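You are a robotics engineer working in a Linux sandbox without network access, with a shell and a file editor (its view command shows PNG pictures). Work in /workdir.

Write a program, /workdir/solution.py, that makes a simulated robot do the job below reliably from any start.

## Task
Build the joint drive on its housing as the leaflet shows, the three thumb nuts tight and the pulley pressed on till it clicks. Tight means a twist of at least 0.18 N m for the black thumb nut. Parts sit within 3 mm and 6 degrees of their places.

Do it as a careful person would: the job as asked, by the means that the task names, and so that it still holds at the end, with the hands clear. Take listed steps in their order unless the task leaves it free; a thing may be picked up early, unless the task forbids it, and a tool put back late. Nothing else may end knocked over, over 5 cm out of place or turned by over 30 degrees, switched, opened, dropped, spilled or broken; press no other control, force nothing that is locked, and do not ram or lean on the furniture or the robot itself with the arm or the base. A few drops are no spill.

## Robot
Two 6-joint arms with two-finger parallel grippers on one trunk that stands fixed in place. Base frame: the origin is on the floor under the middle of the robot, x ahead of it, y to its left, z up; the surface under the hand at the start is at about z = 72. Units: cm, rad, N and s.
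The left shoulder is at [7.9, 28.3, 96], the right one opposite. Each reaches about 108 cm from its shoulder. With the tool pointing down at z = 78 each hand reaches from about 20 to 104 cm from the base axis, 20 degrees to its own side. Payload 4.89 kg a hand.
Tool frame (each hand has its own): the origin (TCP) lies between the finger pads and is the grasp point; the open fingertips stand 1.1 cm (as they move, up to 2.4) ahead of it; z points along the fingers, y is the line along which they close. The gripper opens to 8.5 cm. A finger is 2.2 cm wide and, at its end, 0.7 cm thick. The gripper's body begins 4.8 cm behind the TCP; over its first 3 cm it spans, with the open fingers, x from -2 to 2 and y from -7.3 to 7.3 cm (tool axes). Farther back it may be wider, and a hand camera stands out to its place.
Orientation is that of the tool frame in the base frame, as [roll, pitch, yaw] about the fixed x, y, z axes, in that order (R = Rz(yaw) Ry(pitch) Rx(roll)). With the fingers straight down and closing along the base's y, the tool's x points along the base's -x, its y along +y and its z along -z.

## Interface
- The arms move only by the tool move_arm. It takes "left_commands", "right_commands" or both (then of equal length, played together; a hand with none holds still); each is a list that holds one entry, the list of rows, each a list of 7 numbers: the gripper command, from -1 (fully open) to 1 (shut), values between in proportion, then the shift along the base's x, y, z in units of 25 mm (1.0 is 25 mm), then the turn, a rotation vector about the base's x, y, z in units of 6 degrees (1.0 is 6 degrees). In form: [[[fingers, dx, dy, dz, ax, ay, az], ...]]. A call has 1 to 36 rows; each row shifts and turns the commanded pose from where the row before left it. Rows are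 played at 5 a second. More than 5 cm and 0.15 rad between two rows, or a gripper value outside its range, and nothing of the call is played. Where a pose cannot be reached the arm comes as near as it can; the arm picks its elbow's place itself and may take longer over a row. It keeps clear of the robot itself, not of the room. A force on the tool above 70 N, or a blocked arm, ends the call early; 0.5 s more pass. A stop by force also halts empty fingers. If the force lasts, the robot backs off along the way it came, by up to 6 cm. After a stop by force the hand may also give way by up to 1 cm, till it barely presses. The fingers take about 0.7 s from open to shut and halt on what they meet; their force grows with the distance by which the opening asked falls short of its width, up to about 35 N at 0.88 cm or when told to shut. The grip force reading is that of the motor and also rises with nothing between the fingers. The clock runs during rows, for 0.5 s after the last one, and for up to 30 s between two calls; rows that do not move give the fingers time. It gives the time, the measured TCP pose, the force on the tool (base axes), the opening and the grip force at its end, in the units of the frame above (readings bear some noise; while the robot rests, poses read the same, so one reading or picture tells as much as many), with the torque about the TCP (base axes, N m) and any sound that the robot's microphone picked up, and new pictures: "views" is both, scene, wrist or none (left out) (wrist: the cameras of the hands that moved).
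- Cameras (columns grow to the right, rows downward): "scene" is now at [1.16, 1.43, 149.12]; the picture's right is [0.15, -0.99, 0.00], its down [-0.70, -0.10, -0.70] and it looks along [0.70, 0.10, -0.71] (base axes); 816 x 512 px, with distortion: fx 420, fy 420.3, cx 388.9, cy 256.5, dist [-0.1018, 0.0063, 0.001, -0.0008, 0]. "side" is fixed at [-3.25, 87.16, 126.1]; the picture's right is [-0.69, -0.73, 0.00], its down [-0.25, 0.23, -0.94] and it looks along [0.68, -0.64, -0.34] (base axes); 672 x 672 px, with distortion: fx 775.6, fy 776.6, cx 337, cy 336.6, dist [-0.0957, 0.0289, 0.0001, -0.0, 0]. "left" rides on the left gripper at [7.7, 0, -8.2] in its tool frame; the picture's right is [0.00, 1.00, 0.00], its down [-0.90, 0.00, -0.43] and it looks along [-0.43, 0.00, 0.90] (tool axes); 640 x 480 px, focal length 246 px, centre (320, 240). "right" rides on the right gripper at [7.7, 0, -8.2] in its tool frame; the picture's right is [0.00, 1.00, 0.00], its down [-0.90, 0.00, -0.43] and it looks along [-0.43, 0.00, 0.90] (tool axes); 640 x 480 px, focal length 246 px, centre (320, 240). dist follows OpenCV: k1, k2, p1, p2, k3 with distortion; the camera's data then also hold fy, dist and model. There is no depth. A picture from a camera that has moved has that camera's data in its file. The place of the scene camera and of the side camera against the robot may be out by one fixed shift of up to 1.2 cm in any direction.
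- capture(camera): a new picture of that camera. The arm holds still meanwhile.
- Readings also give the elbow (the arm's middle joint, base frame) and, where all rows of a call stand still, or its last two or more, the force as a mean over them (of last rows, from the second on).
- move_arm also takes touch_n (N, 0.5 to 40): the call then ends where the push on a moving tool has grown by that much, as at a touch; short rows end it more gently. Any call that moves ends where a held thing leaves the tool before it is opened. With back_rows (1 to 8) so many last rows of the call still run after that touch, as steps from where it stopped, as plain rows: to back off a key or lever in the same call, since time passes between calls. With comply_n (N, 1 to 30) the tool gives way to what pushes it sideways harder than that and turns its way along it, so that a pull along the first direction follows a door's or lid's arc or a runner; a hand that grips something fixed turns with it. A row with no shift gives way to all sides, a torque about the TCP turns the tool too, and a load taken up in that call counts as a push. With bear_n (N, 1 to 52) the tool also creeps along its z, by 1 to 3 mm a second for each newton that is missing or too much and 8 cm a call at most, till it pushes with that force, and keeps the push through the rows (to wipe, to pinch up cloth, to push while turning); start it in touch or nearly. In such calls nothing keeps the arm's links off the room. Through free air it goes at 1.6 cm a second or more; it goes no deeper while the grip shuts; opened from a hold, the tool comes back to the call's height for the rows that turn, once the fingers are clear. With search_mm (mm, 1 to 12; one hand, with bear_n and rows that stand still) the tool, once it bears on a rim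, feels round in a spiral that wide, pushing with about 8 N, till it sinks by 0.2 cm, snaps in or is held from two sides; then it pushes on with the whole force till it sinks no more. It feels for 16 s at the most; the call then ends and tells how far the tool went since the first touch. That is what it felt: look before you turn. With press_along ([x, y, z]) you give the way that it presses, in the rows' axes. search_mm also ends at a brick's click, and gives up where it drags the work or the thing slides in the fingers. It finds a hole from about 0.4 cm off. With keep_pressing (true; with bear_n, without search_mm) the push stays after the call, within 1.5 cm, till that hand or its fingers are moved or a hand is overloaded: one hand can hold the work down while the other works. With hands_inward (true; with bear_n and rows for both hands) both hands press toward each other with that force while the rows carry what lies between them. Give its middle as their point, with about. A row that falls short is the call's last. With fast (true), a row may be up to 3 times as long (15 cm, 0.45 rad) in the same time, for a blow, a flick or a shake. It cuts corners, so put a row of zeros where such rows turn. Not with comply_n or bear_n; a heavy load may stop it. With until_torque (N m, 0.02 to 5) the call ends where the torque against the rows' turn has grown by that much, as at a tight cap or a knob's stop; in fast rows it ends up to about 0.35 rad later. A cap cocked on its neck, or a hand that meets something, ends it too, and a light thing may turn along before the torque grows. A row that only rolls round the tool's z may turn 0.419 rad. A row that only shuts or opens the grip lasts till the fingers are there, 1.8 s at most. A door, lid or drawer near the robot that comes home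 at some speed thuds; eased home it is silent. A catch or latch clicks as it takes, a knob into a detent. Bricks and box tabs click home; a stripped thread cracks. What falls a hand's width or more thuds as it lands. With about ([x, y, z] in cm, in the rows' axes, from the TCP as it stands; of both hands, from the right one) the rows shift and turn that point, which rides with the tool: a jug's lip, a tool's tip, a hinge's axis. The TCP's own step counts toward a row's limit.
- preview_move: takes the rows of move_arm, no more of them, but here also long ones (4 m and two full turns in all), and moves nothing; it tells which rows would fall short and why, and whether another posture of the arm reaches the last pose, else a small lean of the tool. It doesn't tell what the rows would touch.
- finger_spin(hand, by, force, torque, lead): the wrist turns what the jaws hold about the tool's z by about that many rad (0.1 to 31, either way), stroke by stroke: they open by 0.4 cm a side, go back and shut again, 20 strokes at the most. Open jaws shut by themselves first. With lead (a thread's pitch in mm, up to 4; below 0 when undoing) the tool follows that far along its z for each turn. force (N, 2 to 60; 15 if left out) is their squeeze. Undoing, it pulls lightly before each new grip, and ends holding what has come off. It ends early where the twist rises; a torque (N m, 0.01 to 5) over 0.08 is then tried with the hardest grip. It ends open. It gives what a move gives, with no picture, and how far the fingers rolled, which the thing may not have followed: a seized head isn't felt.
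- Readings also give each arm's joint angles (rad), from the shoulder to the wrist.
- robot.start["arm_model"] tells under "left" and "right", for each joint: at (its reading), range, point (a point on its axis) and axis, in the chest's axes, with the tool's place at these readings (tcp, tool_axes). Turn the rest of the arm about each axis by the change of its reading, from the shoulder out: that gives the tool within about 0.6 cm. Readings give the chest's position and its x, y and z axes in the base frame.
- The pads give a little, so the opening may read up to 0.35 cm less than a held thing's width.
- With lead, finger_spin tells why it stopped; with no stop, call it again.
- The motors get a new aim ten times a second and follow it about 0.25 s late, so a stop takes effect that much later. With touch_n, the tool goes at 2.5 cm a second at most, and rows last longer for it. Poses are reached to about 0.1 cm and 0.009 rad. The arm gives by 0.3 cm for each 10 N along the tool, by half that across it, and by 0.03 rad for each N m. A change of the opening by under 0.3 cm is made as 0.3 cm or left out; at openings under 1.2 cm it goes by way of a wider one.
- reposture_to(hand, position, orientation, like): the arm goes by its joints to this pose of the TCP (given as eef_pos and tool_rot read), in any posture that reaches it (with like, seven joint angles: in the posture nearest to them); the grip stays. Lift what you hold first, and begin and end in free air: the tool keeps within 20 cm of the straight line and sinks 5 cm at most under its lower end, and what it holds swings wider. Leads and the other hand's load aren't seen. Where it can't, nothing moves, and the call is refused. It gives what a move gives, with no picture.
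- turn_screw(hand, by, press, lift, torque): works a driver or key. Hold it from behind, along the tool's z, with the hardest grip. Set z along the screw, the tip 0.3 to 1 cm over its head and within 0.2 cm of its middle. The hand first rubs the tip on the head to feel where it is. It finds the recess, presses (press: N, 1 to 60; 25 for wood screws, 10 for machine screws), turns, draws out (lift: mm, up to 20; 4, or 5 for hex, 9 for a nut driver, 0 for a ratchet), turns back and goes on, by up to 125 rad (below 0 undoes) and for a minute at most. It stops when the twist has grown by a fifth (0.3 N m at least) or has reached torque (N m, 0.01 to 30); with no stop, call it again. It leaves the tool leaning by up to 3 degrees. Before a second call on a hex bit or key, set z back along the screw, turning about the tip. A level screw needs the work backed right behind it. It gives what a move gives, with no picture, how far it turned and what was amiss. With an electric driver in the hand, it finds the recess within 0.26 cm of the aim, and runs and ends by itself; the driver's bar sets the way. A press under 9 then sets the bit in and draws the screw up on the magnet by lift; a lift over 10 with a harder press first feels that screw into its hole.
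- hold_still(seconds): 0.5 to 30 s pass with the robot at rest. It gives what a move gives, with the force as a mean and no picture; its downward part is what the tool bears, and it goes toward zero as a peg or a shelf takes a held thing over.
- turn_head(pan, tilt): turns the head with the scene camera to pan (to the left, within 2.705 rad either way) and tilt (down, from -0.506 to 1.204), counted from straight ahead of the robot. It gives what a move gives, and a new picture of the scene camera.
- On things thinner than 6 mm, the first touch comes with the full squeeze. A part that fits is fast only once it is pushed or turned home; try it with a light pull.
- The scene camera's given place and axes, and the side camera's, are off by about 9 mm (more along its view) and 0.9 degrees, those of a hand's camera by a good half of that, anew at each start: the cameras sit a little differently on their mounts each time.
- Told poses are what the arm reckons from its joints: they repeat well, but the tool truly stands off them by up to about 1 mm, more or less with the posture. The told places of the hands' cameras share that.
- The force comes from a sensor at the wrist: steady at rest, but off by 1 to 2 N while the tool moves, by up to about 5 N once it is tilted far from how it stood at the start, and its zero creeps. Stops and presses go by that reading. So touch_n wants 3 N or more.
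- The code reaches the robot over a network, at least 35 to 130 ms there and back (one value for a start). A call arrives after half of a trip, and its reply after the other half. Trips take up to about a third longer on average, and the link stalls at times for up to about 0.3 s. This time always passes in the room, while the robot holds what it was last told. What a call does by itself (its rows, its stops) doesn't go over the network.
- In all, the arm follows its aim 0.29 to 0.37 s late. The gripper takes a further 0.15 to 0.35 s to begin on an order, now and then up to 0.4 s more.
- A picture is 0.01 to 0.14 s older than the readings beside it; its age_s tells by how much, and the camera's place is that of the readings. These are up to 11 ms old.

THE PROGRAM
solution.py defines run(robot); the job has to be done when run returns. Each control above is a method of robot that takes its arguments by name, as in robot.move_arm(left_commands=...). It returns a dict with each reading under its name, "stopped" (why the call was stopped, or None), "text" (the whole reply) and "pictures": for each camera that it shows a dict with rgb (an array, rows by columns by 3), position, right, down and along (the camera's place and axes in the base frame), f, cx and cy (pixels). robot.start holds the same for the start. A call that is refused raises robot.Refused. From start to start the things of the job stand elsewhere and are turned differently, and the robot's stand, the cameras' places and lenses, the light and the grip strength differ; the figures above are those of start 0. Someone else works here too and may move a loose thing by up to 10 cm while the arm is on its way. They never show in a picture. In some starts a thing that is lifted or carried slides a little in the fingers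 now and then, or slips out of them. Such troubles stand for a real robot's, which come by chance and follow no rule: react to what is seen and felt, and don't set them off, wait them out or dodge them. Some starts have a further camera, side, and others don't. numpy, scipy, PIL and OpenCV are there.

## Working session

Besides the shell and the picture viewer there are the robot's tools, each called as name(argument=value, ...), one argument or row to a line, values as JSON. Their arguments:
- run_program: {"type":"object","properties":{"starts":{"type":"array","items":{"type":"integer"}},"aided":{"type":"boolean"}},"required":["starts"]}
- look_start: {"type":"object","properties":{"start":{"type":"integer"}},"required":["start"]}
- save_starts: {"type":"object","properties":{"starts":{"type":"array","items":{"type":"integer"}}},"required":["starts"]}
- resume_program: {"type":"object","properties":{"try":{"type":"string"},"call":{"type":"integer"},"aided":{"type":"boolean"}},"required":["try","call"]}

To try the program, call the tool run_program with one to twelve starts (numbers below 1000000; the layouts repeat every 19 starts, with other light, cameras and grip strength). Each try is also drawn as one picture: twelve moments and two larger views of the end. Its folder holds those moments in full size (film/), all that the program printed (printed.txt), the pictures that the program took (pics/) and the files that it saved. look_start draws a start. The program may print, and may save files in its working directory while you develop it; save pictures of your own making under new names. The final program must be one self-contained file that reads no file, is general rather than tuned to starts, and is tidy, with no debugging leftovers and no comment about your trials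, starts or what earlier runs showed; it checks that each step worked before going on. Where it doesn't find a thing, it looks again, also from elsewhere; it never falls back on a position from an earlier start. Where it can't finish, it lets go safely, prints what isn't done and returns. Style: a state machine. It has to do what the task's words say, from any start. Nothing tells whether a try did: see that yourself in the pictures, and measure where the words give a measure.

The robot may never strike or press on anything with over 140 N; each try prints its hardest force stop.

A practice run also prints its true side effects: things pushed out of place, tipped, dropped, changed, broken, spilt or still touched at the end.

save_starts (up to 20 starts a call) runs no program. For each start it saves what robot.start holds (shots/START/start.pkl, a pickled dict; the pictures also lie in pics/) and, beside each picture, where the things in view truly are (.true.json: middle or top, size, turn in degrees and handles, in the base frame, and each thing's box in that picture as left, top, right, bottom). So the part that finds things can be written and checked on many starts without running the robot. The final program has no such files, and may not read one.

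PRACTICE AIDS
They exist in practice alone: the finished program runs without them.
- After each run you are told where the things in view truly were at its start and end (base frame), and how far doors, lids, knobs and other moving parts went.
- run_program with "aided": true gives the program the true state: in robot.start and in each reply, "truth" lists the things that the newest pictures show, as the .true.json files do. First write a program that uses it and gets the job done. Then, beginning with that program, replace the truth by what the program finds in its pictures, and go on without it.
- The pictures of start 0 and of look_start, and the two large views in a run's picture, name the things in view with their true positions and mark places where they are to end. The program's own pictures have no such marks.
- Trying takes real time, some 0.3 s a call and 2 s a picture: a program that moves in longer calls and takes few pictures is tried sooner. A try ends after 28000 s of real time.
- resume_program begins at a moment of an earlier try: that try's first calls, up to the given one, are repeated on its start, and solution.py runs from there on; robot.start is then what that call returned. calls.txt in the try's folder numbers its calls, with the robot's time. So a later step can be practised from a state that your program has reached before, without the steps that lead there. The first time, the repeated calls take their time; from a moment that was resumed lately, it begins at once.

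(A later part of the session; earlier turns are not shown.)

```bash
cd /workdir; cat src/20_shapes.py; cat my/dv.py; grep -n "^==\|PRINT" runs/020_start11/log.txt | sed -n '60,140p' | cut -c1-110
```

```text
# ---------------------------------------------------------------- the parts

PLATE = 5.5
PIN_RING = 4.0
POST_RING = 5.7
SHOULDER = 7.8
STUD_TOP = 9.2
THROW = 0.3
PEG_RING = 2.3
PIN_ANGLES = turns(7)
POST_ANGLES = TAU / 4 + turns(3)
PEG_ANGLES = TAU / 12 + turns(6)

# The parts in the leaflet's order, and the places of their feet on the housing. A nut's is where its thread starts.
PLACES = {
    "cam": [np.array([THROW, 0, PLATE])],
    "bearing": [np.array([THROW, 0, PLATE])],
    "pin": [np.r_[hole, 4.7] for hole in polar(PIN_RING, PIN_ANGLES)],
    "disc": [np.array([THROW, 0, PLATE])],
    "flange": [np.array([0, 0, 6.5])],
    "cover": [np.array([0, 0, SHOULDER])],
    "nut": [np.r_[stud, 8.9] for stud in polar(POST_RING, POST_ANGLES)],
    "pulley": [np.array([0, 0, 9.5])],
}
COUNTS = {kind: len(places) for kind, places in PLACES.items()}
NUT_SEAT, NUT_PITCH = 8.35, 0.1

# How a part's colour differs from what lies beside it, as (lighter, redder, bluer). ANY leaves that open.
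ANY = (0, 0, 0)
DARK, LIGHT = (-0.6, 0, 0), (1.0, 0, 0)
ORANGE, RED, BLUE, BRASS = (0, 0.6, -0.5), (0, 1.0, -0.1), (0, -0.2, 0.6), (0.3, 0, -1.0)


class Wall:
    """An upright wall round a closed outline. Without height it is a mark or a hole's rim on a flat face."""

    def __init__(self, outline, low, high, tint, hollow=False, axis=None):
        ahead = unit(np.roll(outline, -1, 0) - np.roll(outline, 1, 0))
        self.outline, self.low, self.high, self.tint, self.axis = outline, low, high, tint, axis
        self.outward = ahead[:, ::-1] * ([-1, 1] if hollow else [1, -1])

    def samples(self, eye):
        """Points of the wall's silhouette, with the way along it and the way out of the part."""
        facing = ((eye[:2] - self.outline) * self.outward).sum(1) > 0
        lower, upper = facing == (eye[2] > self.low), facing == (eye[2] < self.high)
        chosen = np.r_[np.flatnonzero(lower), np.flatnonzero(upper)]
        points = np.c_[self.outline[chosen], np.repeat([self.low, self.high], [lower.sum(), upper.sum()])]
        outward = np.c_[self.outward[chosen], np.zeros(len(points))]
        along = np.cross(outward, [0, 0, 1])
        if self.axis is not None and self.high - self.low > 0.7:
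            centre, radius = self.axis
            offset = eye[:2] - centre
            distance = np.linalg.norm(offset)
            if distance > 3 * radius:
                heights = np.arange(self.low + 0.15, self.high - 0.1, 0.2)
                angles = math.atan2(offset[1], offset[0]) + np.array([-1, 1]) * math.acos(radius / distance)
                flank = np.repeat(polar(1, angles), len(heights), 0)
                points = np.r_[points, np.c_[centre + radius * flank, np.tile(heights, 2)]]
                outward = np.r_[outward, np.c_[flank, np.zeros(len(flank))]]
                along = np.r_[along, np.tile([0, 0, 1], (len(flank), 1))]
        return points, along, outward


def round_wall(centre, radius, low, high, tint, hollow=False):
    outline = np.asarray(centre) + polar(radius, turns(int(14 + 20 * radius)))
    return Wall(outline, low, high, tint, hollow, None if hollow else (np.asarray(centre), radius))


def rim(centre, radius, height, tint):
    return round_wall(centre, radius, height, height, tint, hollow=True)


class Shape:
    """A kind of thing: the walls that pictures show of it, and columns (x, y, r, low, high) that fill it."""

    def __init__(self, name, walls, columns, symmetry=TAU):
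        self.name, self.walls, self.columns, self.symmetry = name, walls, np.array(columns, float), symmetry
        self.kind, self.stands = name, [np.eye(4)]
        self.radius = (np.hypot(*self.columns[:, :2].T) + self.columns[:, 2]).max()
        self.height = self.columns[:, 4].max()
        x, y, radius, low, high = self.columns.T[:, :, None, None]
        ring = polar(1, turns(12)).T
        self.rims = np.stack(np.broadcast_arrays(x + radius * ring[0], y + radius * ring[1],
                                                 np.concatenate([low, high], 1)), -1).reshape(-1, 24, 3)

    def edges(self, eye):
        """The edges seen from a point in the shape's frame: points, along, outward and tint of each sample."""
        parts = [wall.samples(eye) for wall in self.walls]
        points, along, outward = (np.concatenate(field) for field in zip(*parts))
        counts = [len(part[0]) for part in parts]
        tints = np.repeat([wall.tint for wall in self.walls], counts, 0)
        flat = np.repeat([wall.low == wall.high for wall in self.walls], counts)
        lifted = points + np.where(flat[:, None], 0.05 * unit(eye - points), 0.1 * outward)
        hidden = hits_columns(self.columns, eye, lifted, 0, 1)
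        hidden |= ~flat & hits_columns(self.columns, eye, lifted, 1, 9)
        return points[~hidden], along[~hidden], outward[~hidden], tints[~hidden]


def make_housing(open_holes):
    posts = polar(POST_RING, POST_ANGLES)
    stack = [(0.76, 0.04, 3.5), (0.87, 3.5, PLATE), (0.675, PLATE, SHOULDER)]
    walls = [round_wall((0, 0), 5.085, 4.3, PLATE, DARK)]
    walls += [round_wall(post, *piece, DARK) for post in posts for piece in stack]
    walls += [rim(polar(PIN_RING, PIN_ANGLES[k]), 0.5, PLATE, LIGHT) for k in open_holes]
    columns = [(0, 0, 5.1, 4.3, PLATE), (0, 0, 2.8, 0.6, 4.3), (0, 0, 0.35, PLATE, PLATE + 1.7)]
    columns += [(*post, *piece) for post in posts for piece in stack + [(0.3, SHOULDER, STUD_TOP)]]
    return Shape("housing", walls, columns)


def make_cam():
    keyhole = polar(0.41, turns(28))
    keyhole[:, 0] = np.minimum(keyhole[:, 0], 0.29) - THROW
    walls = [round_wall((0, 0), 0.96, 0.08, 0.95, BRASS), Wall(keyhole, 0.95, 0.95, LIGHT, hollow=True)]
    return Shape("cam", walls, [(0, 0, 0.96, 0, 0.95)])


def make_bearing():
    walls = [round_wall((0, 0), 1.4, 1.0, 1.0, RED), rim((0, 0), 1.2, 1.0, RED)]
    return Shape("bearing", walls, [(0, 0, 1.6, 0, 1.0)], 0)


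def make_pin():
    return Shape("pin", [round_wall((0, 0), 0.39, 2.4, 2.4, ANY)], [(0, 0, 0.5, 0, 2.2), (0, 0, 0.39, 2.2, 2.4)], 0)


def make_lying_pin():
    corners = np.array([(1.2, -0.39), (1.2, 0.39), (1.0, 0.5), (-1.0, 0.5)])
    outline = np.concatenate([np.linspace(a, b, n, endpoint=False)
                              for a, b, n in zip(corners, np.r_[corners[1:], -corners[:1]], (6, 1, 12, 1))])
    shape = Shape("lying pin", [Wall(np.r_[outline, -outline], 0.5, 0.5, ANY)],
                  [(x, 0, 0.5, 0, 1.0) for x in (-0.7, 0, 0.7)], TAU / 2)
    shape.kind = "pin"
    shape.stands = [frame((1.2 * end, 0, 0.5), (0, -end * TAU / 4, 0)) for end in (-1, 1)]
    return shape


def make_disc():
    angles = turns(120)
    outline = polar(3.48 - 0.29 * np.cos(6 * angles) - 0.035 * np.cos(12 * angles), angles)
    columns = [(0, 0, 3.1, 0, 1.0)] + [(*lobe, 1.1, 0, 1.0) for lobe in polar(2.6, PEG_ANGLES)]
    columns += [(*peg, 0.4, 1.0, 2.2) for peg in polar(PEG_RING, PEG_ANGLES)]
    return Shape("disc", [Wall(outline, 0, 1.0, ORANGE), rim((0, 0), 1.62, 1.0, ANY)], columns, TAU / 6)


def make_flange():
    walls = [round_wall((0, 0), 3.4, 0, 0.7, BLUE)]
    walls += [rim(hole, 0.73, 0.7, BLUE) for hole in polar(PEG_RING, PEG_ANGLES)]
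    return Shape("flange", walls, [(0, 0, 3.4, 0, 0.7), (0, 0, 1.2, 0.7, 3.0), (0, 0, 0.6, 3.0, 4.2)], TAU / 6)


def make_cover():
    flank = np.linspace((2.12, -1.1), (POST_RING, -0.89), 16, endpoint=False)
    end = (POST_RING, 0) + polar(0.89, np.linspace(-TAU / 4, TAU / 4, 13))
    arm = np.r_[flank, end, flank[::-1] * (1, -1), polar(2.39, np.radians(np.linspace(36, 84, 9)))]
    outline = np.concatenate([arm @ upright(0, 0, 0, angle)[:2, :2].T for angle in POST_ANGLES])
    walls = [Wall(outline, 0, 0.6, ANY), rim((0, 0), 1.23, 1.76, ANY)]
    walls += [rim(hole, 0.34, 0.6, LIGHT) for hole in polar(POST_RING, POST_ANGLES)]
    columns = [(0, 0, 2.35, 0, 0.6), (0, 0, 1.9, 0.6, 1.76)]
    columns += [(*polar(out, angle), 0.87, 0, 0.6) for angle in POST_ANGLES for out in np.linspace(2.7, POST_RING, 5)]
    return Shape("cover", walls, columns, TAU / 3)


def make_nut():
    angles = turns(64)
    walls = [Wall(polar(1.21 + 0.073 * np.cos(8 * angles), angles), 0.95, 2.0, DARK), rim((0, 0), 0.34, 2.0, LIGHT)]
    return Shape("nut", walls, [(0, 0, 1.19, 0.95, 2.0), (0, 0, 0.7, 0, 0.95)], TAU / 8)


def make_pulley():
    walls = [round_wall((0, 0), 1.79, 0.07, 1.59, RED), rim((0, 0), 0.62, 1.59, RED)]
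    return Shape("pulley", walls, [(0, 0, 1.79, 0, 1.59)], 0)


SHAPES = {shape.name: shape for shape in (
    make_housing(range(7)), make_cam(), make_bearing(), make_pin(), make_lying_pin(), make_disc(), make_flange(),
    make_cover(), make_nut(), make_pulley())}


import sys; sys.path.insert(0,'/workdir'); sys.path.insert(0,'/workdir/my')
from drive import *
from geo import load, sheet, gam
import time, glob, pickle, os
np.set_printoptions(precision=3,suppress=True,linewidth=200)
NAMES={'pin holder':'rack','drive housing':'housing','brass cam':'cam','ball bearing':'bearing','orange lobed disc':'disc','steel pin':'pin','blue output flange':'flange','white cover':'cover','black thumb nut':'nut','red pulley':'pulley','leaflet':'leaflet'}
def overlay(view,items,size=500,half=None,g=.75,centre=None):
    """items: list of (shape,pose,others)"""
    E=[view.match(s,p,o,1.5)+(view.edges(s,p,o)[1],) for s,p,o in items]
    px=np.concatenate([e[4] for e in E]) if len(E) else np.zeros((0,2))
    if len(px)==0: px=np.array([[220,140],[420,340.]])
    c=(px.min(0)+px.max(0))/2 if centre is None else np.array(centre,float); half=half or max(np.ptp(px,axis=0).max()/2*1.15+6,18); k=size/2/half
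    M=np.array([[k,0,size/2-k*c[0]],[0,k,size/2-k*c[1]]])
    im=gam(np.clip(cv2.warpAffine(view.rgb,M,(size,size),flags=cv2.INTER_CUBIC),0,255),g).copy()
    for pts,f,n,w,p in E:
        for a,b,ww in zip(p,f,w):
            ok=ww>.4 and np.linalg.norm(a-b)<.9
            cv2.circle(im,tuple(np.round((M@[*a,1])*16).astype(int)),20,(0,255,0) if ok else (255,0,255),-1,cv2.LINE_AA,4)
    return im
def label(im,t):
    im=im.copy(); cv2.putText(im,t,(3,14),0,.45,(0,0,0),3); cv2.putText(im,t,(3,14),0,.45,(255,255,0),1); return im
def desc(P): return '%.3f %.3f %.3f yaw %.1f tilt %.1f'%(*P[:3,3],math.degrees(yaw_of(P)),math.degrees(tilt_of(P)))
def loadview(f,correction=None):
    d=load(f); T=d['told']; rgb=cv2.imdecode(d['png'],1)
    v=View(dict(rgb=rgb,f=d['f'],cx=d['c'][0],cy=d['c'][1],position=T[:3,3],right=T[:3,0],down=T[:3,1],along=T[:3,2]),d['opening'],d['correction'] if correction is None else correction); v.meta=d; v.rgb=rgb.astype(np.float32); v.file=f
    return v
295:== carry (after call 145) pin
297:== align (after call 146) pin
301:== insert (after call 147) pin
305:== release (after call 149) pin
311:PRINT pin mounted
312:== choose (after call 152) pin
313:== look (after call 152) pin
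317:== pick (after call 154) pin
323:== carry (after call 158) pin
325:== align (after call 159) pin
329:== insert (after call 160) pin
333:== release (after call 162) pin
339:PRINT pin mounted
340:== choose (after call 165) pin
341:== look (after call 165) pin
345:== pick (after call 167) pin
351:== carry (after call 171) pin
353:== align (after call 172) pin
357:== insert (after call 173) pin
361:== release (after call 175) pin
367:PRINT pin mounted
368:== choose (after call 178) pin
369:== look (after call 178) disc
374:== pick (after call 180) disc
380:== carry (after call 184) disc
382:== align (after call 185) disc
386:== insert (after call 186) disc
390:== release (after call 188) disc
396:PRINT disc mounted
397:== choose (after call 191) disc
398:== look (after call 191) flange
403:== pick (after call 194) flange
409:== carry (after call 198) flange
411:== align (after call 199) flange
415:== insert (after call 200) flange
419:== release (after call 202) flange
425:PRINT flange mounted
426:== choose (after call 205) flange
427:== look (after call 205) cover
433:== pick (after call 208) cover
439:== carry (after call 212) cover
441:== align (after call 213) cover
445:== insert (after call 214) cover
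449:== release (after call 216) cover
455:PRINT cover mounted
456:== choose (after call 219) cover
457:== look (after call 219) nut
461:== pick (after call 221) nut
467:== carry (after call 225) nut
469:== align (after call 226) nut
472:PRINT setback: the nut has slid in the fingers
473:== set_down (after call 227) nut
478:== choose (after call 231) nut
479:== look (after call 231) nut
486:== pick (after call 233) nut
492:== carry (after call 237) nut
494:== align (after call 238) nut
498:== insert (after call 239) nut
502:== spin (after call 241) nut
528:== release (after call 266) nut
534:PRINT nut mounted
535:== choose (after call 269) nut
536:== look (after call 269) nut
541:== pick (after call 271) nut
547:== carry (after call 275) nut
549:== align (after call 276) nut
553:== insert (after call 277) nut
563:PRINT setback: the nut didn't go in
564:== carry (after call 284) nut
566:== align (after call 285) nut
570:== insert (after call 286) nut
574:== spin (after call 288) nut
600:== release (after call 313) nut
606:PRINT nut mounted
607:== choose (after call 316) nut
608:== look (after call 316) nut
612:== pick (after call 318) nut
618:== carry (after call 322) nut
620:== align (after call 323) nut
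624:== insert (after call 324) nut
634:PRINT setback: the nut didn't go in
```

```bash
cd /workdir; sed -n '457,660p' runs/020_start11/log.txt | cut -c1-210
```

```text
== look (after call 219) nut
  #220 t400.9 l n9  [89.51, 11.12, 79.22] yaw -11.7 F [-0.6, 0.2, 0.5] T 0.03 w 8.48 
    0221_look_nut.vw tool-eef [-0.04 -0.03  0.02] aim-eef [ 0.01 -0.02  0.04]
    > top nut [81.98 12.65] 82.02 12.59 72.04 y14.7 0.94
== pick (after call 221) nut
  #222 t404.2 l n10  [82.01, 12.65, 77.58] yaw 37.2 F [0.4, 0.0, -0.5] T 0.01 w 4.21 
  #223 t405.9 l n5 {'touch_n': 6} [81.97, 12.65, 75.29] yaw 37.2 F [0.6, -0.1, 0.0] T 0.02 w 4.21 
  #224 t408.1 l n1  [81.97, 12.65, 75.28] yaw 37.2 F [0.4, -0.1, -0.1] T 0.03 w 2.4 
    0225_pick_nut.vw tool-eef [-0.02 -0.05  0.02] aim-eef [ 0.03 -0.04  0.02]
    > held nut [0.02 0.   3.22] 0.05 0.00 3.22 y-157.1 0.91
== carry (after call 225) nut
  #226 t411.0 l n10  [72.01, 21.92, 87.41] yaw -3.4 F [1.1, 0.2, -1.1] T 0.01 w 2.4 
== align (after call 226) nut
    0227_align_nut.vw tool-eef [-0.01 -0.02  0.03] aim-eef [-0.04 -0.   -0.  ]
    > held nut [0.05 0.   3.22] -0.10 -0.00 3.21 y-157.5 0.91
PRINT setback: the nut has slid in the fingers
== set_down (after call 227) nut
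  #228 t413.8 l n10  [71.07, 0.01, 76.44] yaw -22.2 F [0.3, -0.1, -0.5] T 0.03 w 2.4 
  #229 t416.4 l n9 {'touch_n': 5} [71.06, 0.03, 75.09] yaw -22.2 F [0.1, -0.2, 0.6] T 0.02 w 2.4 stopped in row 9 (left hand): TOUCH
  #230 t418.1 l n1  [71.06, 0.03, 75.09] yaw -22.2 F [0.1, -0.3, 0.1] T 0.02 w 3.24 
  #231 t419.6 l n4  [71.09, 0.01, 77.71] yaw -22.2 F [-0.4, -0.3, -1.0] T -0.01 w 3.24 
== choose (after call 231) nut
== look (after call 231) nut
  #232 t422.5 l n6  [78.18, -2.94, 79.19] yaw -22.6 F [-0.7, 0.3, 0.0] T 0.02 w 8.53 
    0233_look_nut.vw tool-eef [ 0.   -0.04  0.01] aim-eef [-0.07 -0.04  0.06]
    > top nut [71.  0.] 71.05 0.01 72.04 y-44.9 0.96
    > still pulley [ 69.78 -13.31] 69.76 -13.30 72.04 y0.0 0.90
    > still nut [76.4  -4.47] 76.33 -4.52 72.04 y29.3 0.93
    > still nut [83.01 -5.21] 82.91 -5.24 72.04 y7.7 0.99
== pick (after call 233) nut
  #234 t425.5 l n6  [71.1, 0.01, 77.63] yaw -22.6 F [0.2, 0.7, -0.5] T 0.01 w 4.24 
  #235 t427.2 l n5 {'touch_n': 6} [71.11, 0.03, 75.27] yaw -22.6 F [0.5, -0.3, -0.4] T 0.02 w 4.24 
  #236 t429.2 l n1  [71.11, 0.03, 75.26] yaw -22.6 F [0.1, -0.3, -0.1] T 0.03 w 2.4 
    0237_pick_nut.vw tool-eef [-0.03 -0.    0.03] aim-eef [-0.04 -0.02  0.03]
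    > held nut [ 0.08 -0.    3.19] 0.09 0.00 3.19 y-157.0 0.91
== carry (after call 237) nut
  #238 t431.7 l n8  [66.88, 13.41, 87.39] yaw -16.3 F [0.2, -0.6, -0.2] T 0.0 w 2.4 
== align (after call 238) nut
    0239_align_nut.vw tool-eef [-0.03 -0.02  0.05] aim-eef [ 0.04  0.01 -0.01]
    > held nut [0.09 0.   3.19] 0.08 -0.00 3.20 y-156.8 0.93
    > housing 0 71.81 16.21 72.03 y-1.0 0.88
== insert (after call 239) nut
  #240 t432.9 l n2  [66.9, 13.4, 86.16] yaw -16.3 F [0.4, -0.2, -0.9] T 0.02 w 2.4 
  #241 t435.8 l n12 {'touch_n': 5} [66.86, 13.39, 84.22] yaw -16.3 F [0.4, 0.7, 1.1] T 0.03 w 2.4 stopped in row 12 (left hand): TOUCH
    > insert nut [0] -4.94 -2.85 8.90 y-38.6 0.09
== spin (after call 241) nut
  #242 t438.1 l n8 {'until_torque': 0.1} [66.8, 13.36, 84.18] yaw -179.8 F [-3.2, 0.3, 0.5] T 0.04 w 2.4 
  #243 t439.4 l n1  [66.88, 13.42, 84.11] yaw -179.9 F [0.7, -0.5, -0.9] T 0.03 w 3.43 
  #244 t442.9 l n14  [66.91, 13.41, 84.13] yaw 135.2 F [0.3, -0.2, -0.8] T 0.01 w 3.43 
  #245 t444.2 l n1  [66.88, 13.35, 84.17] yaw 135.2 F [-1.5, -1.6, -0.4] T 0.02 w 2.4 
  #246 t447.9 l n15 {'until_torque': 0.1} [66.9, 13.37, 84.06] yaw -179.7 F [-0.6, -1.4, 2.1] T 0.04 w 2.4 
  #247 t449.2 l n1  [66.86, 13.39, 83.94] yaw -179.7 F [-0.3, 0.1, -0.3] T 0.03 w 3.43 
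  #248 t452.7 l n14  [66.9, 13.39, 83.96] yaw 135.3 F [0.1, -0.3, -0.6] T 0.01 w 3.43 
  #249 t454.0 l n1  [66.83, 13.36, 83.95] yaw 135.3 F [-1.5, -1.7, -0.2] T 0.01 w 2.4 
  #250 t458.5 l n15 {'until_torque': 0.1} [66.86, 13.36, 83.87] yaw -179.6 F [-1.6, -1.4, 1.1] T 0.04 w 2.4 
  #251 t459.8 l n1  [66.89, 13.39, 83.86] yaw -179.6 F [0.7, 0.5, -0.5] T 0.02 w 3.43 
  #252 t463.3 l n14  [66.88, 13.41, 83.82] yaw 135.5 F [0.1, -0.3, -0.8] T 0.02 w 3.43 
  #253 t464.6 l n1  [66.85, 13.37, 83.82] yaw 135.5 F [-1.5, -2.0, -0.9] T 0.02 w 2.4 
  #254 t468.3 l n15 {'until_torque': 0.1} [66.87, 13.39, 83.74] yaw -180.0 F [-3.6, -0.6, -0.5] T 0.04 w 2.4 
  #255 t469.6 l n1  [66.91, 13.41, 83.68] yaw 179.9 F [-0.1, -0.1, -1.2] T 0.01 w 3.43 
  #256 t473.1 l n14  [66.93, 13.42, 83.68] yaw 135.1 F [-0.3, 0.0, -0.5] T 0.03 w 3.43 
  #257 t474.4 l n1  [66.87, 13.36, 83.68] yaw 135.1 F [-2.3, -1.1, -0.4] T 0.04 w 2.4 
  #258 t478.1 l n15 {'until_torque': 0.1} [66.88, 13.38, 83.58] yaw -179.9 F [0.1, -0.8, 1.4] T 0.04 w 2.4 
  #259 t479.4 l n1  [66.97, 13.4, 83.54] yaw -179.9 F [0.2, -0.5, -0.4] T 0.02 w 3.4 
  #260 t482.9 l n14  [66.92, 13.41, 83.53] yaw 135.1 F [0.6, 0.4, -0.7] T 0.01 w 3.4 
  #261 t484.2 l n1  [66.89, 13.37, 83.53] yaw 135.1 F [-0.8, -2.1, -1.2] T 0.04 w 2.4 
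  #262 t487.9 l n15 {'until_torque': 0.1} [66.9, 13.38, 83.44] yaw -180.0 F [-0.8, -1.2, 1.7] T 0.05 w 2.4 
  #263 t489.2 l n1  [66.89, 13.39, 83.36] yaw -180.0 F [0.2, -0.2, -0.6] T 0.03 w 3.4 
  #264 t492.7 l n14  [66.94, 13.41, 83.38] yaw 135.1 F [0.2, -0.1, -0.5] T 0.0 w 3.4 
  #265 t494.2 l n1  [66.88, 13.37, 83.37] yaw 135.1 F [-2.2, -1.4, -0.1] T 0.0 w 2.4 
  #266 t496.9 l n6 {'until_torque': 0.1} [66.79, 13.39, 83.37] yaw 1.7 F [-2.8, -0.2, -0.2] T 0.06 w 2.4 
== release (after call 266) nut
  #267 t498.2 l n1  [66.88, 13.4, 83.33] yaw 1.6 F [0.3, 0.1, -1.0] T 0.02 w 3.21 
  #268 t499.9 l n5  [66.9, 13.41, 87.82] yaw 1.6 F [0.6, 0.2, -1.4] T 0.01 w 3.21 
    0269_release_nut.vw tool-eef [-0.02 -0.03  0.03] aim-eef [ 0.   -0.01  0.07]
    > housing 0 71.80 16.17 72.00 y-0.4 0.96
    > sits nut [0] 0.01 -0.00 0.00 y-0.2 0.87
PRINT nut mounted
== choose (after call 269) nut
== look (after call 269) nut
  #270 t504.5 l n11  [83.4, -7.61, 79.2] yaw -24.2 F [-0.5, 0.2, 0.2] T 0.03 w 8.53 
    0271_look_nut.vw tool-eef [-0.03 -0.03  0.03] aim-eef [ 0.01 -0.03  0.05]
    > top nut [76.4  -4.47] 76.39 -4.56 72.04 y29.2 0.93
    > still nut [83.01 -5.21] 82.97 -5.29 72.04 y8.2 0.93
== pick (after call 271) nut
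  #272 t507.3 l n6  [76.36, -4.53, 77.53] yaw -38.4 F [0.4, 0.0, -0.3] T 0.03 w 4.21 
  #273 t509.0 l n5 {'touch_n': 6} [76.37, -4.55, 75.26] yaw -38.4 F [0.0, 0.2, -0.6] T 0.03 w 4.21 
  #274 t510.9 l n1  [76.37, -4.55, 75.26] yaw -38.4 F [0.4, -0.1, -0.2] T 0.03 w 2.4 
    0275_pick_nut.vw tool-eef [ 0.01 -0.03  0.04] aim-eef [ 0.01 -0.01  0.03]
    > held nut [-0.03  0.    3.17] 0.04 -0.00 3.18 y112.5 0.89
== carry (after call 275) nut
  #276 t513.6 l n9  [76.72, 13.28, 87.38] yaw -16.6 F [0.1, -0.6, -1.1] T 0.01 w 2.4 
== align (after call 276) nut
    0277_align_nut.vw tool-eef [-0.01 -0.04  0.04] aim-eef [ 0.03 -0.   -0.  ]
    > held nut [ 0.04 -0.    3.18] 0.03 -0.00 3.18 y112.2 0.95
    > housing 0 71.82 16.17 71.97 y-0.6 0.91
== insert (after call 277) nut
  #278 t514.9 l n2  [76.71, 13.24, 86.03] yaw -16.6 F [0.2, 0.3, -0.6] T 0.02 w 2.4 
  #279 t517.9 l n12 {'touch_n': 5} [76.73, 13.25, 84.2] yaw -16.6 F [0.8, -0.7, 0.3] T 0.05 w 2.4 stopped in row 12 (left hand): TOUCH
    > insert nut [0] 4.94 -2.85 8.90 y51.4 0.15
  #280 t518.8 l n1  [76.76, 13.2, 84.58] yaw -16.6 F [0.0, 0.4, -0.4] T 0.0 w 2.4 
  #281 t519.9 l n2  [76.76, 13.24, 84.53] yaw -16.6 F [0.5, 0.3, -0.7] T 0.01 w 2.4 
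  #282 t521.5 l n5 {'touch_n': 5} [76.73, 13.24, 84.21] yaw -17.1 F [0.5, -0.2, 0.1] T 0.01 w 2.4 stopped in row 5 (left hand): TOUCH
  #283 t538.8 l n3 {'bear_n': 10, 'search_mm': 3} [76.76, 13.01, 84.22] yaw -17.8 F [-4.8, 3.9, 7.4] T 0.01 w 2.4 the left tool went since the first touch: [0.03, -0.23, 0.03]
    > search nut [0] 4.94 -2.85 8.90 y51.4 0.17
  #284 t540.3 l n4  [76.77, 12.79, 86.31] yaw -16.9 F [0.1, -0.3, -1.8] T 0.0 w 2.4 
PRINT setback: the nut didn't go in
== carry (after call 284) nut
  #285 t541.9 l n4  [76.81, 13.31, 87.29] yaw -16.9 F [0.7, -0.6, -1.3] T 0.02 w 2.4 
== align (after call 285) nut
    0286_align_nut.vw tool-eef [-0.02 -0.01  0.02] aim-eef [-0.04 -0.04  0.05]
    > held nut [ 0.04 -0.    3.18] 0.02 -0.01 3.18 y112.5 0.94
    > housing 0 71.90 16.05 71.99 y-2.7 0.93
== insert (after call 286) nut
  #287 t543.1 l n2  [76.75, 13.06, 86.08] yaw -18.9 F [0.1, 0.5, -0.3] T 0.02 w 2.4 
  #288 t546.2 l n12 {'touch_n': 5} [76.79, 13.03, 84.19] yaw -18.9 F [0.1, -0.2, 0.7] T 0.02 w 2.4 stopped in row 12 (left hand): TOUCH
    > insert nut [0] 4.94 -2.85 8.90 y51.4 0.11
== spin (after call 288) nut
  #289 t548.5 l n8 {'until_torque': 0.1} [76.78, 13.03, 84.14] yaw -178.3 F [0.4, 0.1, -0.3] T 0.06 w 2.4 
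  #290 t549.9 l n1  [76.78, 13.03, 84.14] yaw -178.3 F [0.6, -0.1, -0.3] T 0.02 w 3.43 
  #291 t553.4 l n14  [76.72, 13.05, 84.09] yaw 136.8 F [0.9, -0.1, 0.0] T 0.02 w 3.43 
  #292 t554.6 l n1  [76.73, 13.06, 84.1] yaw 136.5 F [0.6, -0.3, 0.1] T 0.02 w 2.4 
  #293 t558.3 l n15 {'until_torque': 0.1} [76.73, 13.01, 84.01] yaw -178.5 F [-0.3, -0.4, 2.2] T 0.04 w 2.4 
  #294 t559.6 l n1  [76.73, 13.0, 83.91] yaw -178.5 F [0.1, -0.4, -0.1] T 0.02 w 3.43 
  #295 t563.1 l n14  [76.74, 13.01, 83.96] yaw 136.8 F [0.7, -0.1, -0.9] T 0.01 w 3.43 
  #296 t564.4 l n1  [76.75, 13.01, 83.97] yaw 136.8 F [1.2, 0.2, -0.7] T 0.04 w 2.4 
  #297 t568.1 l n15 {'until_torque': 0.1} [76.74, 13.0, 83.89] yaw -178.7 F [1.6, -0.4, 2.6] T 0.04 w 2.4 
  #298 t569.2 l n1  [76.71, 13.01, 83.8] yaw -178.3 F [0.6, -0.2, -0.5] T 0.03 w 3.43 
  #299 t572.7 l n14  [76.71, 13.03, 83.81] yaw 136.7 F [0.4, 0.1, -0.2] T 0.04 w 3.43 
  #300 t574.2 l n1  [76.72, 13.03, 83.81] yaw 136.8 F [1.4, 0.2, 0.2] T 0.03 w 2.4 
  #301 t577.9 l n15 {'until_torque': 0.1} [76.69, 12.99, 83.71] yaw -178.6 F [0.0, -0.1, 2.3] T 0.05 w 2.4 
  #302 t579.2 l n1  [76.71, 12.99, 83.61] yaw -178.2 F [0.1, -0.3, -0.4] T 0.01 w 3.4 
  #303 t582.7 l n14  [76.69, 13.0, 83.65] yaw 136.5 F [0.6, -0.2, -0.7] T 0.03 w 3.4 
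  #304 t584.0 l n1  [76.71, 13.01, 83.65] yaw 136.5 F [0.3, -0.2, -0.9] T 0.05 w 2.4 
  #305 t587.7 l n15 {'until_torque': 0.1} [76.7, 12.98, 83.56] yaw -178.7 F [1.4, -4.1, 1.7] T 0.07 w 2.4 
  #306 t589.0 l n1  [76.69, 13.02, 83.5] yaw -178.2 F [0.8, -0.8, -0.1] T 0.03 w 3.4 
  #307 t592.5 l n14  [76.69, 13.04, 83.51] yaw 136.6 F [0.4, -0.2, -0.6] T 0.03 w 3.4 
  #308 t594.0 l n1  [76.7, 13.04, 83.52] yaw 136.6 F [1.2, -0.5, -0.5] T 0.04 w 2.4 
  #309 t597.7 l n15 {'until_torque': 0.1} [76.68, 12.96, 83.42] yaw -178.7 F [1.3, -2.5, 2.0] T 0.05 w 2.4 
  #310 t599.0 l n1  [76.7, 12.98, 83.3] yaw -178.3 F [0.6, -0.1, -0.4] T 0.02 w 3.4 
  #311 t602.5 l n14  [76.69, 12.99, 83.32] yaw 136.7 F [1.0, 0.3, -0.4] T 0.02 w 3.4 
  #312 t604.0 l n1  [76.73, 13.0, 83.34] yaw 136.7 F [0.2, -0.4, -0.2] T 0.02 w 2.4 
  #313 t606.1 l n7 {'until_torque': 0.1} [76.77, 12.91, 83.34] yaw -0.9 F [2.3, -2.6, 0.3] T 0.03 w 2.4 
== release (after call 313) nut
  #314 t607.4 l n1  [76.71, 13.03, 83.31] yaw -0.5 F [0.3, -0.1, -0.2] T 0.01 w 3.21 
  #315 t609.1 l n5  [76.72, 13.04, 87.72] yaw -0.5 F [0.4, 0.0, -0.9] T 0.0 w 3.21 
    0316_release_nut.vw tool-eef [-0.02 -0.04  0.03] aim-eef [-0.01 -0.02  0.11]
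    > housing 0 71.96 15.99 71.98 y-3.2 1.00
    > sits nut [0] -0.00 0.00 0.00 y0.0 0.95
PRINT nut mounted
== choose (after call 316) nut
== look (after call 316) nut
  #317 t612.9 l n10  [90.64, -4.47, 79.19] yaw 5.6 F [-0.3, 0.2, 0.5] T 0.02 w 8.53 
    0318_look_nut.vw tool-eef [-0.02 -0.01  0.05] aim-eef [0.03 0.01 0.06]
    > top nut [83.01 -5.21] 83.01 -5.28 72.04 y8.6 0.97
== pick (after call 318) nut
  #319 t615.4 l n7  [83.03, -5.32, 77.55] yaw -14.0 F [0.7, 0.2, -0.1] T 0.03 w 4.16 
  #320 t617.1 l n5 {'touch_n': 6} [83.03, -5.29, 75.24] yaw -14.0 F [0.0, -0.5, -0.7] T 0.02 w 4.16 
  #321 t619.0 l n1  [83.03, -5.29, 75.24] yaw -14.0 F [0.1, -0.3, -0.9] T 0.02 w 2.4 
    0322_pick_nut.vw tool-eef [-0.   -0.02  0.04] aim-eef [-0.01  0.01  0.04]
    > held nut [0.02 0.   3.16] 0.10 0.00 3.16 y157.4 0.91
== carry (after call 322) nut
  #323 t622.3 l n12  [72.41, 21.65, 87.35] yaw -13.0 F [0.5, -0.5, -1.0] T 0.02 w 2.4 
== align (after call 323) nut
    0324_align_nut.vw tool-eef [-0.03 -0.03  0.02] aim-eef [-0.03  0.   -0.01]
    > held nut [0.1  0.   3.16] 0.11 -0.00 3.17 y157.7 0.94
    > housing 0 71.95 15.99 72.00 y-3.0 0.89
== insert (after call 324) nut
  #325 t623.5 l n2  [72.38, 21.62, 86.03] yaw -12.5 F [0.1, -0.1, -0.5] T 0.04 w 2.4 
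  #326 t626.5 l n12 {'touch_n': 5} [72.43, 21.74, 84.21] yaw -12.5 F [-0.2, -0.1, 0.4] T 0.05 w 2.4 stopped in row 12 (left hand): TOUCH
    > insert nut [0] 0.00 5.70 8.90 y12.9 0.14
  #327 t627.4 l n1  [72.31, 21.62, 84.59] yaw -12.6 F [0.4, -0.4, -1.0] T 0.02 w 2.4 
  #328 t628.5 l n2  [72.32, 21.66, 84.56] yaw -12.5 F [0.7, 0.1, -1.2] T 0.01 w 2.4 
  #329 t630.0 l n5 {'touch_n': 5} [72.34, 21.7, 84.23] yaw -12.5 F [0.0, 0.7, 0.1] T 0.02 w 2.4 stopped in row 4 (left hand): TOUCH
  #330 t647.3 l n3 {'bear_n': 10, 'search_mm': 3} [72.38, 21.66, 84.21] yaw -12.3 F [-3.2, 6.7, 6.7] T 0.02 w 2.4 the left tool went since the first touch: [0.06, -0.03, 0.0]
    > search nut [0] 0.00 5.70 8.90 y12.9 0.14
  #331 t648.8 l n4  [72.48, 21.37, 86.36] yaw -12.6 F [0.2, -0.1, -1.2] T 0.02 w 2.4 
PRINT setback: the nut didn't go in
== carry (after call 331) nut
  #332 t650.3 l n4  [72.35, 21.67, 87.29] yaw -12.6 F [0.2, -0.1, -1.1] T 0.02 w 2.4 
== align (after call 332) nut
    0333_align_nut.vw tool-eef [-0.01  0.01  0.02] aim-eef [ 0.   -0.01  0.06]
    > held nut [0.1  0.   3.17] 0.12 -0.00 3.17 y157.7 0.89
    > housing 0 71.99 16.10 72.02 y-3.1 0.91
== insert (after call 333) nut
  #334 t651.5 l n2  [72.38, 21.77, 86.04] yaw -12.6 F [0.4, -0.4, -0.7] T 0.02 w 2.4 
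  #335 t654.5 l n12 {'touch_n': 5} [72.39, 21.82, 84.21] yaw -12.6 F [0.2, 0.1, -0.1] T 0.02 w 2.4 stopped in row 12 (left hand): TOUCH
    > insert nut [0] 0.00 5.70 8.90 y12.9 0.12
== spin (after call 335) nut
  #336 t656.9 l n8 {'until_torque': 0.1} [72.38, 21.85, 84.18] yaw -172.1 F [-0.9, 2.5, -0.3] T 0.05 w 2.4 
  #337 t658.2 l n1  [72.4, 21.78, 84.13] yaw -172.2 F [0.9, -0.2, -0.4] T 0.02 w 3.43 
  #338 t661.7 l n14  [72.41, 21.75, 84.16] yaw 143.1 F [0.1, -0.2, -0.1] T 0.01 w 3.43 
  #339 t663.2 l n1  [72.44, 21.81, 84.18] yaw 143.1 F [1.4, 2.0, -0.2] T 0.02 w 2.4 
  #340 t666.9 l n15 {'until_torque': 0.1} [72.45, 21.82, 84.09] yaw -172.3 F [-1.3, 2.6, 1.9] T 0.04 w 2.4 
  #341 t668.8 l n1  [72.45, 21.82, 84.1] yaw -172.5 F [-0.4, -0.2, -0.8] T 0.02 w 3.43 
  #342 t672.3 l n14  [72.42, 21.76, 83.99] yaw 142.9 F [0.1, 0.3, -0.1] T 0.02 w 3.43 
  #343 t673.6 l n1  [72.45, 21.81, 84.01] yaw 142.9 F [0.6, 1.6, -0.2] T 0.02 w 2.4 
  #344 t677.3 l n15 {'until_torque': 0.1} [72.44, 21.89, 83.92] yaw -172.0 F [2.9, 2.3, 1.1] T 0.03 w 2.4 
  #345 t679.0 l n1  [72.44, 21.89, 83.93] yaw -172.1 F [-0.1, -0.3, -1.1] T 0.01 w 3.43 
  #346 t682.5 l n14  [72.38, 21.77, 83.85] yaw 143.2 F [0.1, 0.0, -1.0] T 0.02 w 3.43 
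  #347 t683.8 l n1  [72.43, 21.84, 83.88] yaw 143.3 F [1.7, 1.4, -0.4] T 0.03 w 2.4 
  #348 t687.5 l n15 {'until_torque': 0.1} [72.45, 21.87, 83.77] yaw -172.2 F [2.9, 2.9, 1.2] T 0.04 w 2.4 
  #349 t689.2 l n1  [72.45, 21.87, 83.78] yaw -172.4 F [0.1, 0.5, -0.5] T 0.01 w 3.43 
  #350 t692.7 l n14  [72.4, 21.75, 83.72] yaw 143.0 F [0.5, 0.1, -0.6] T 0.03 w 3.43 
```

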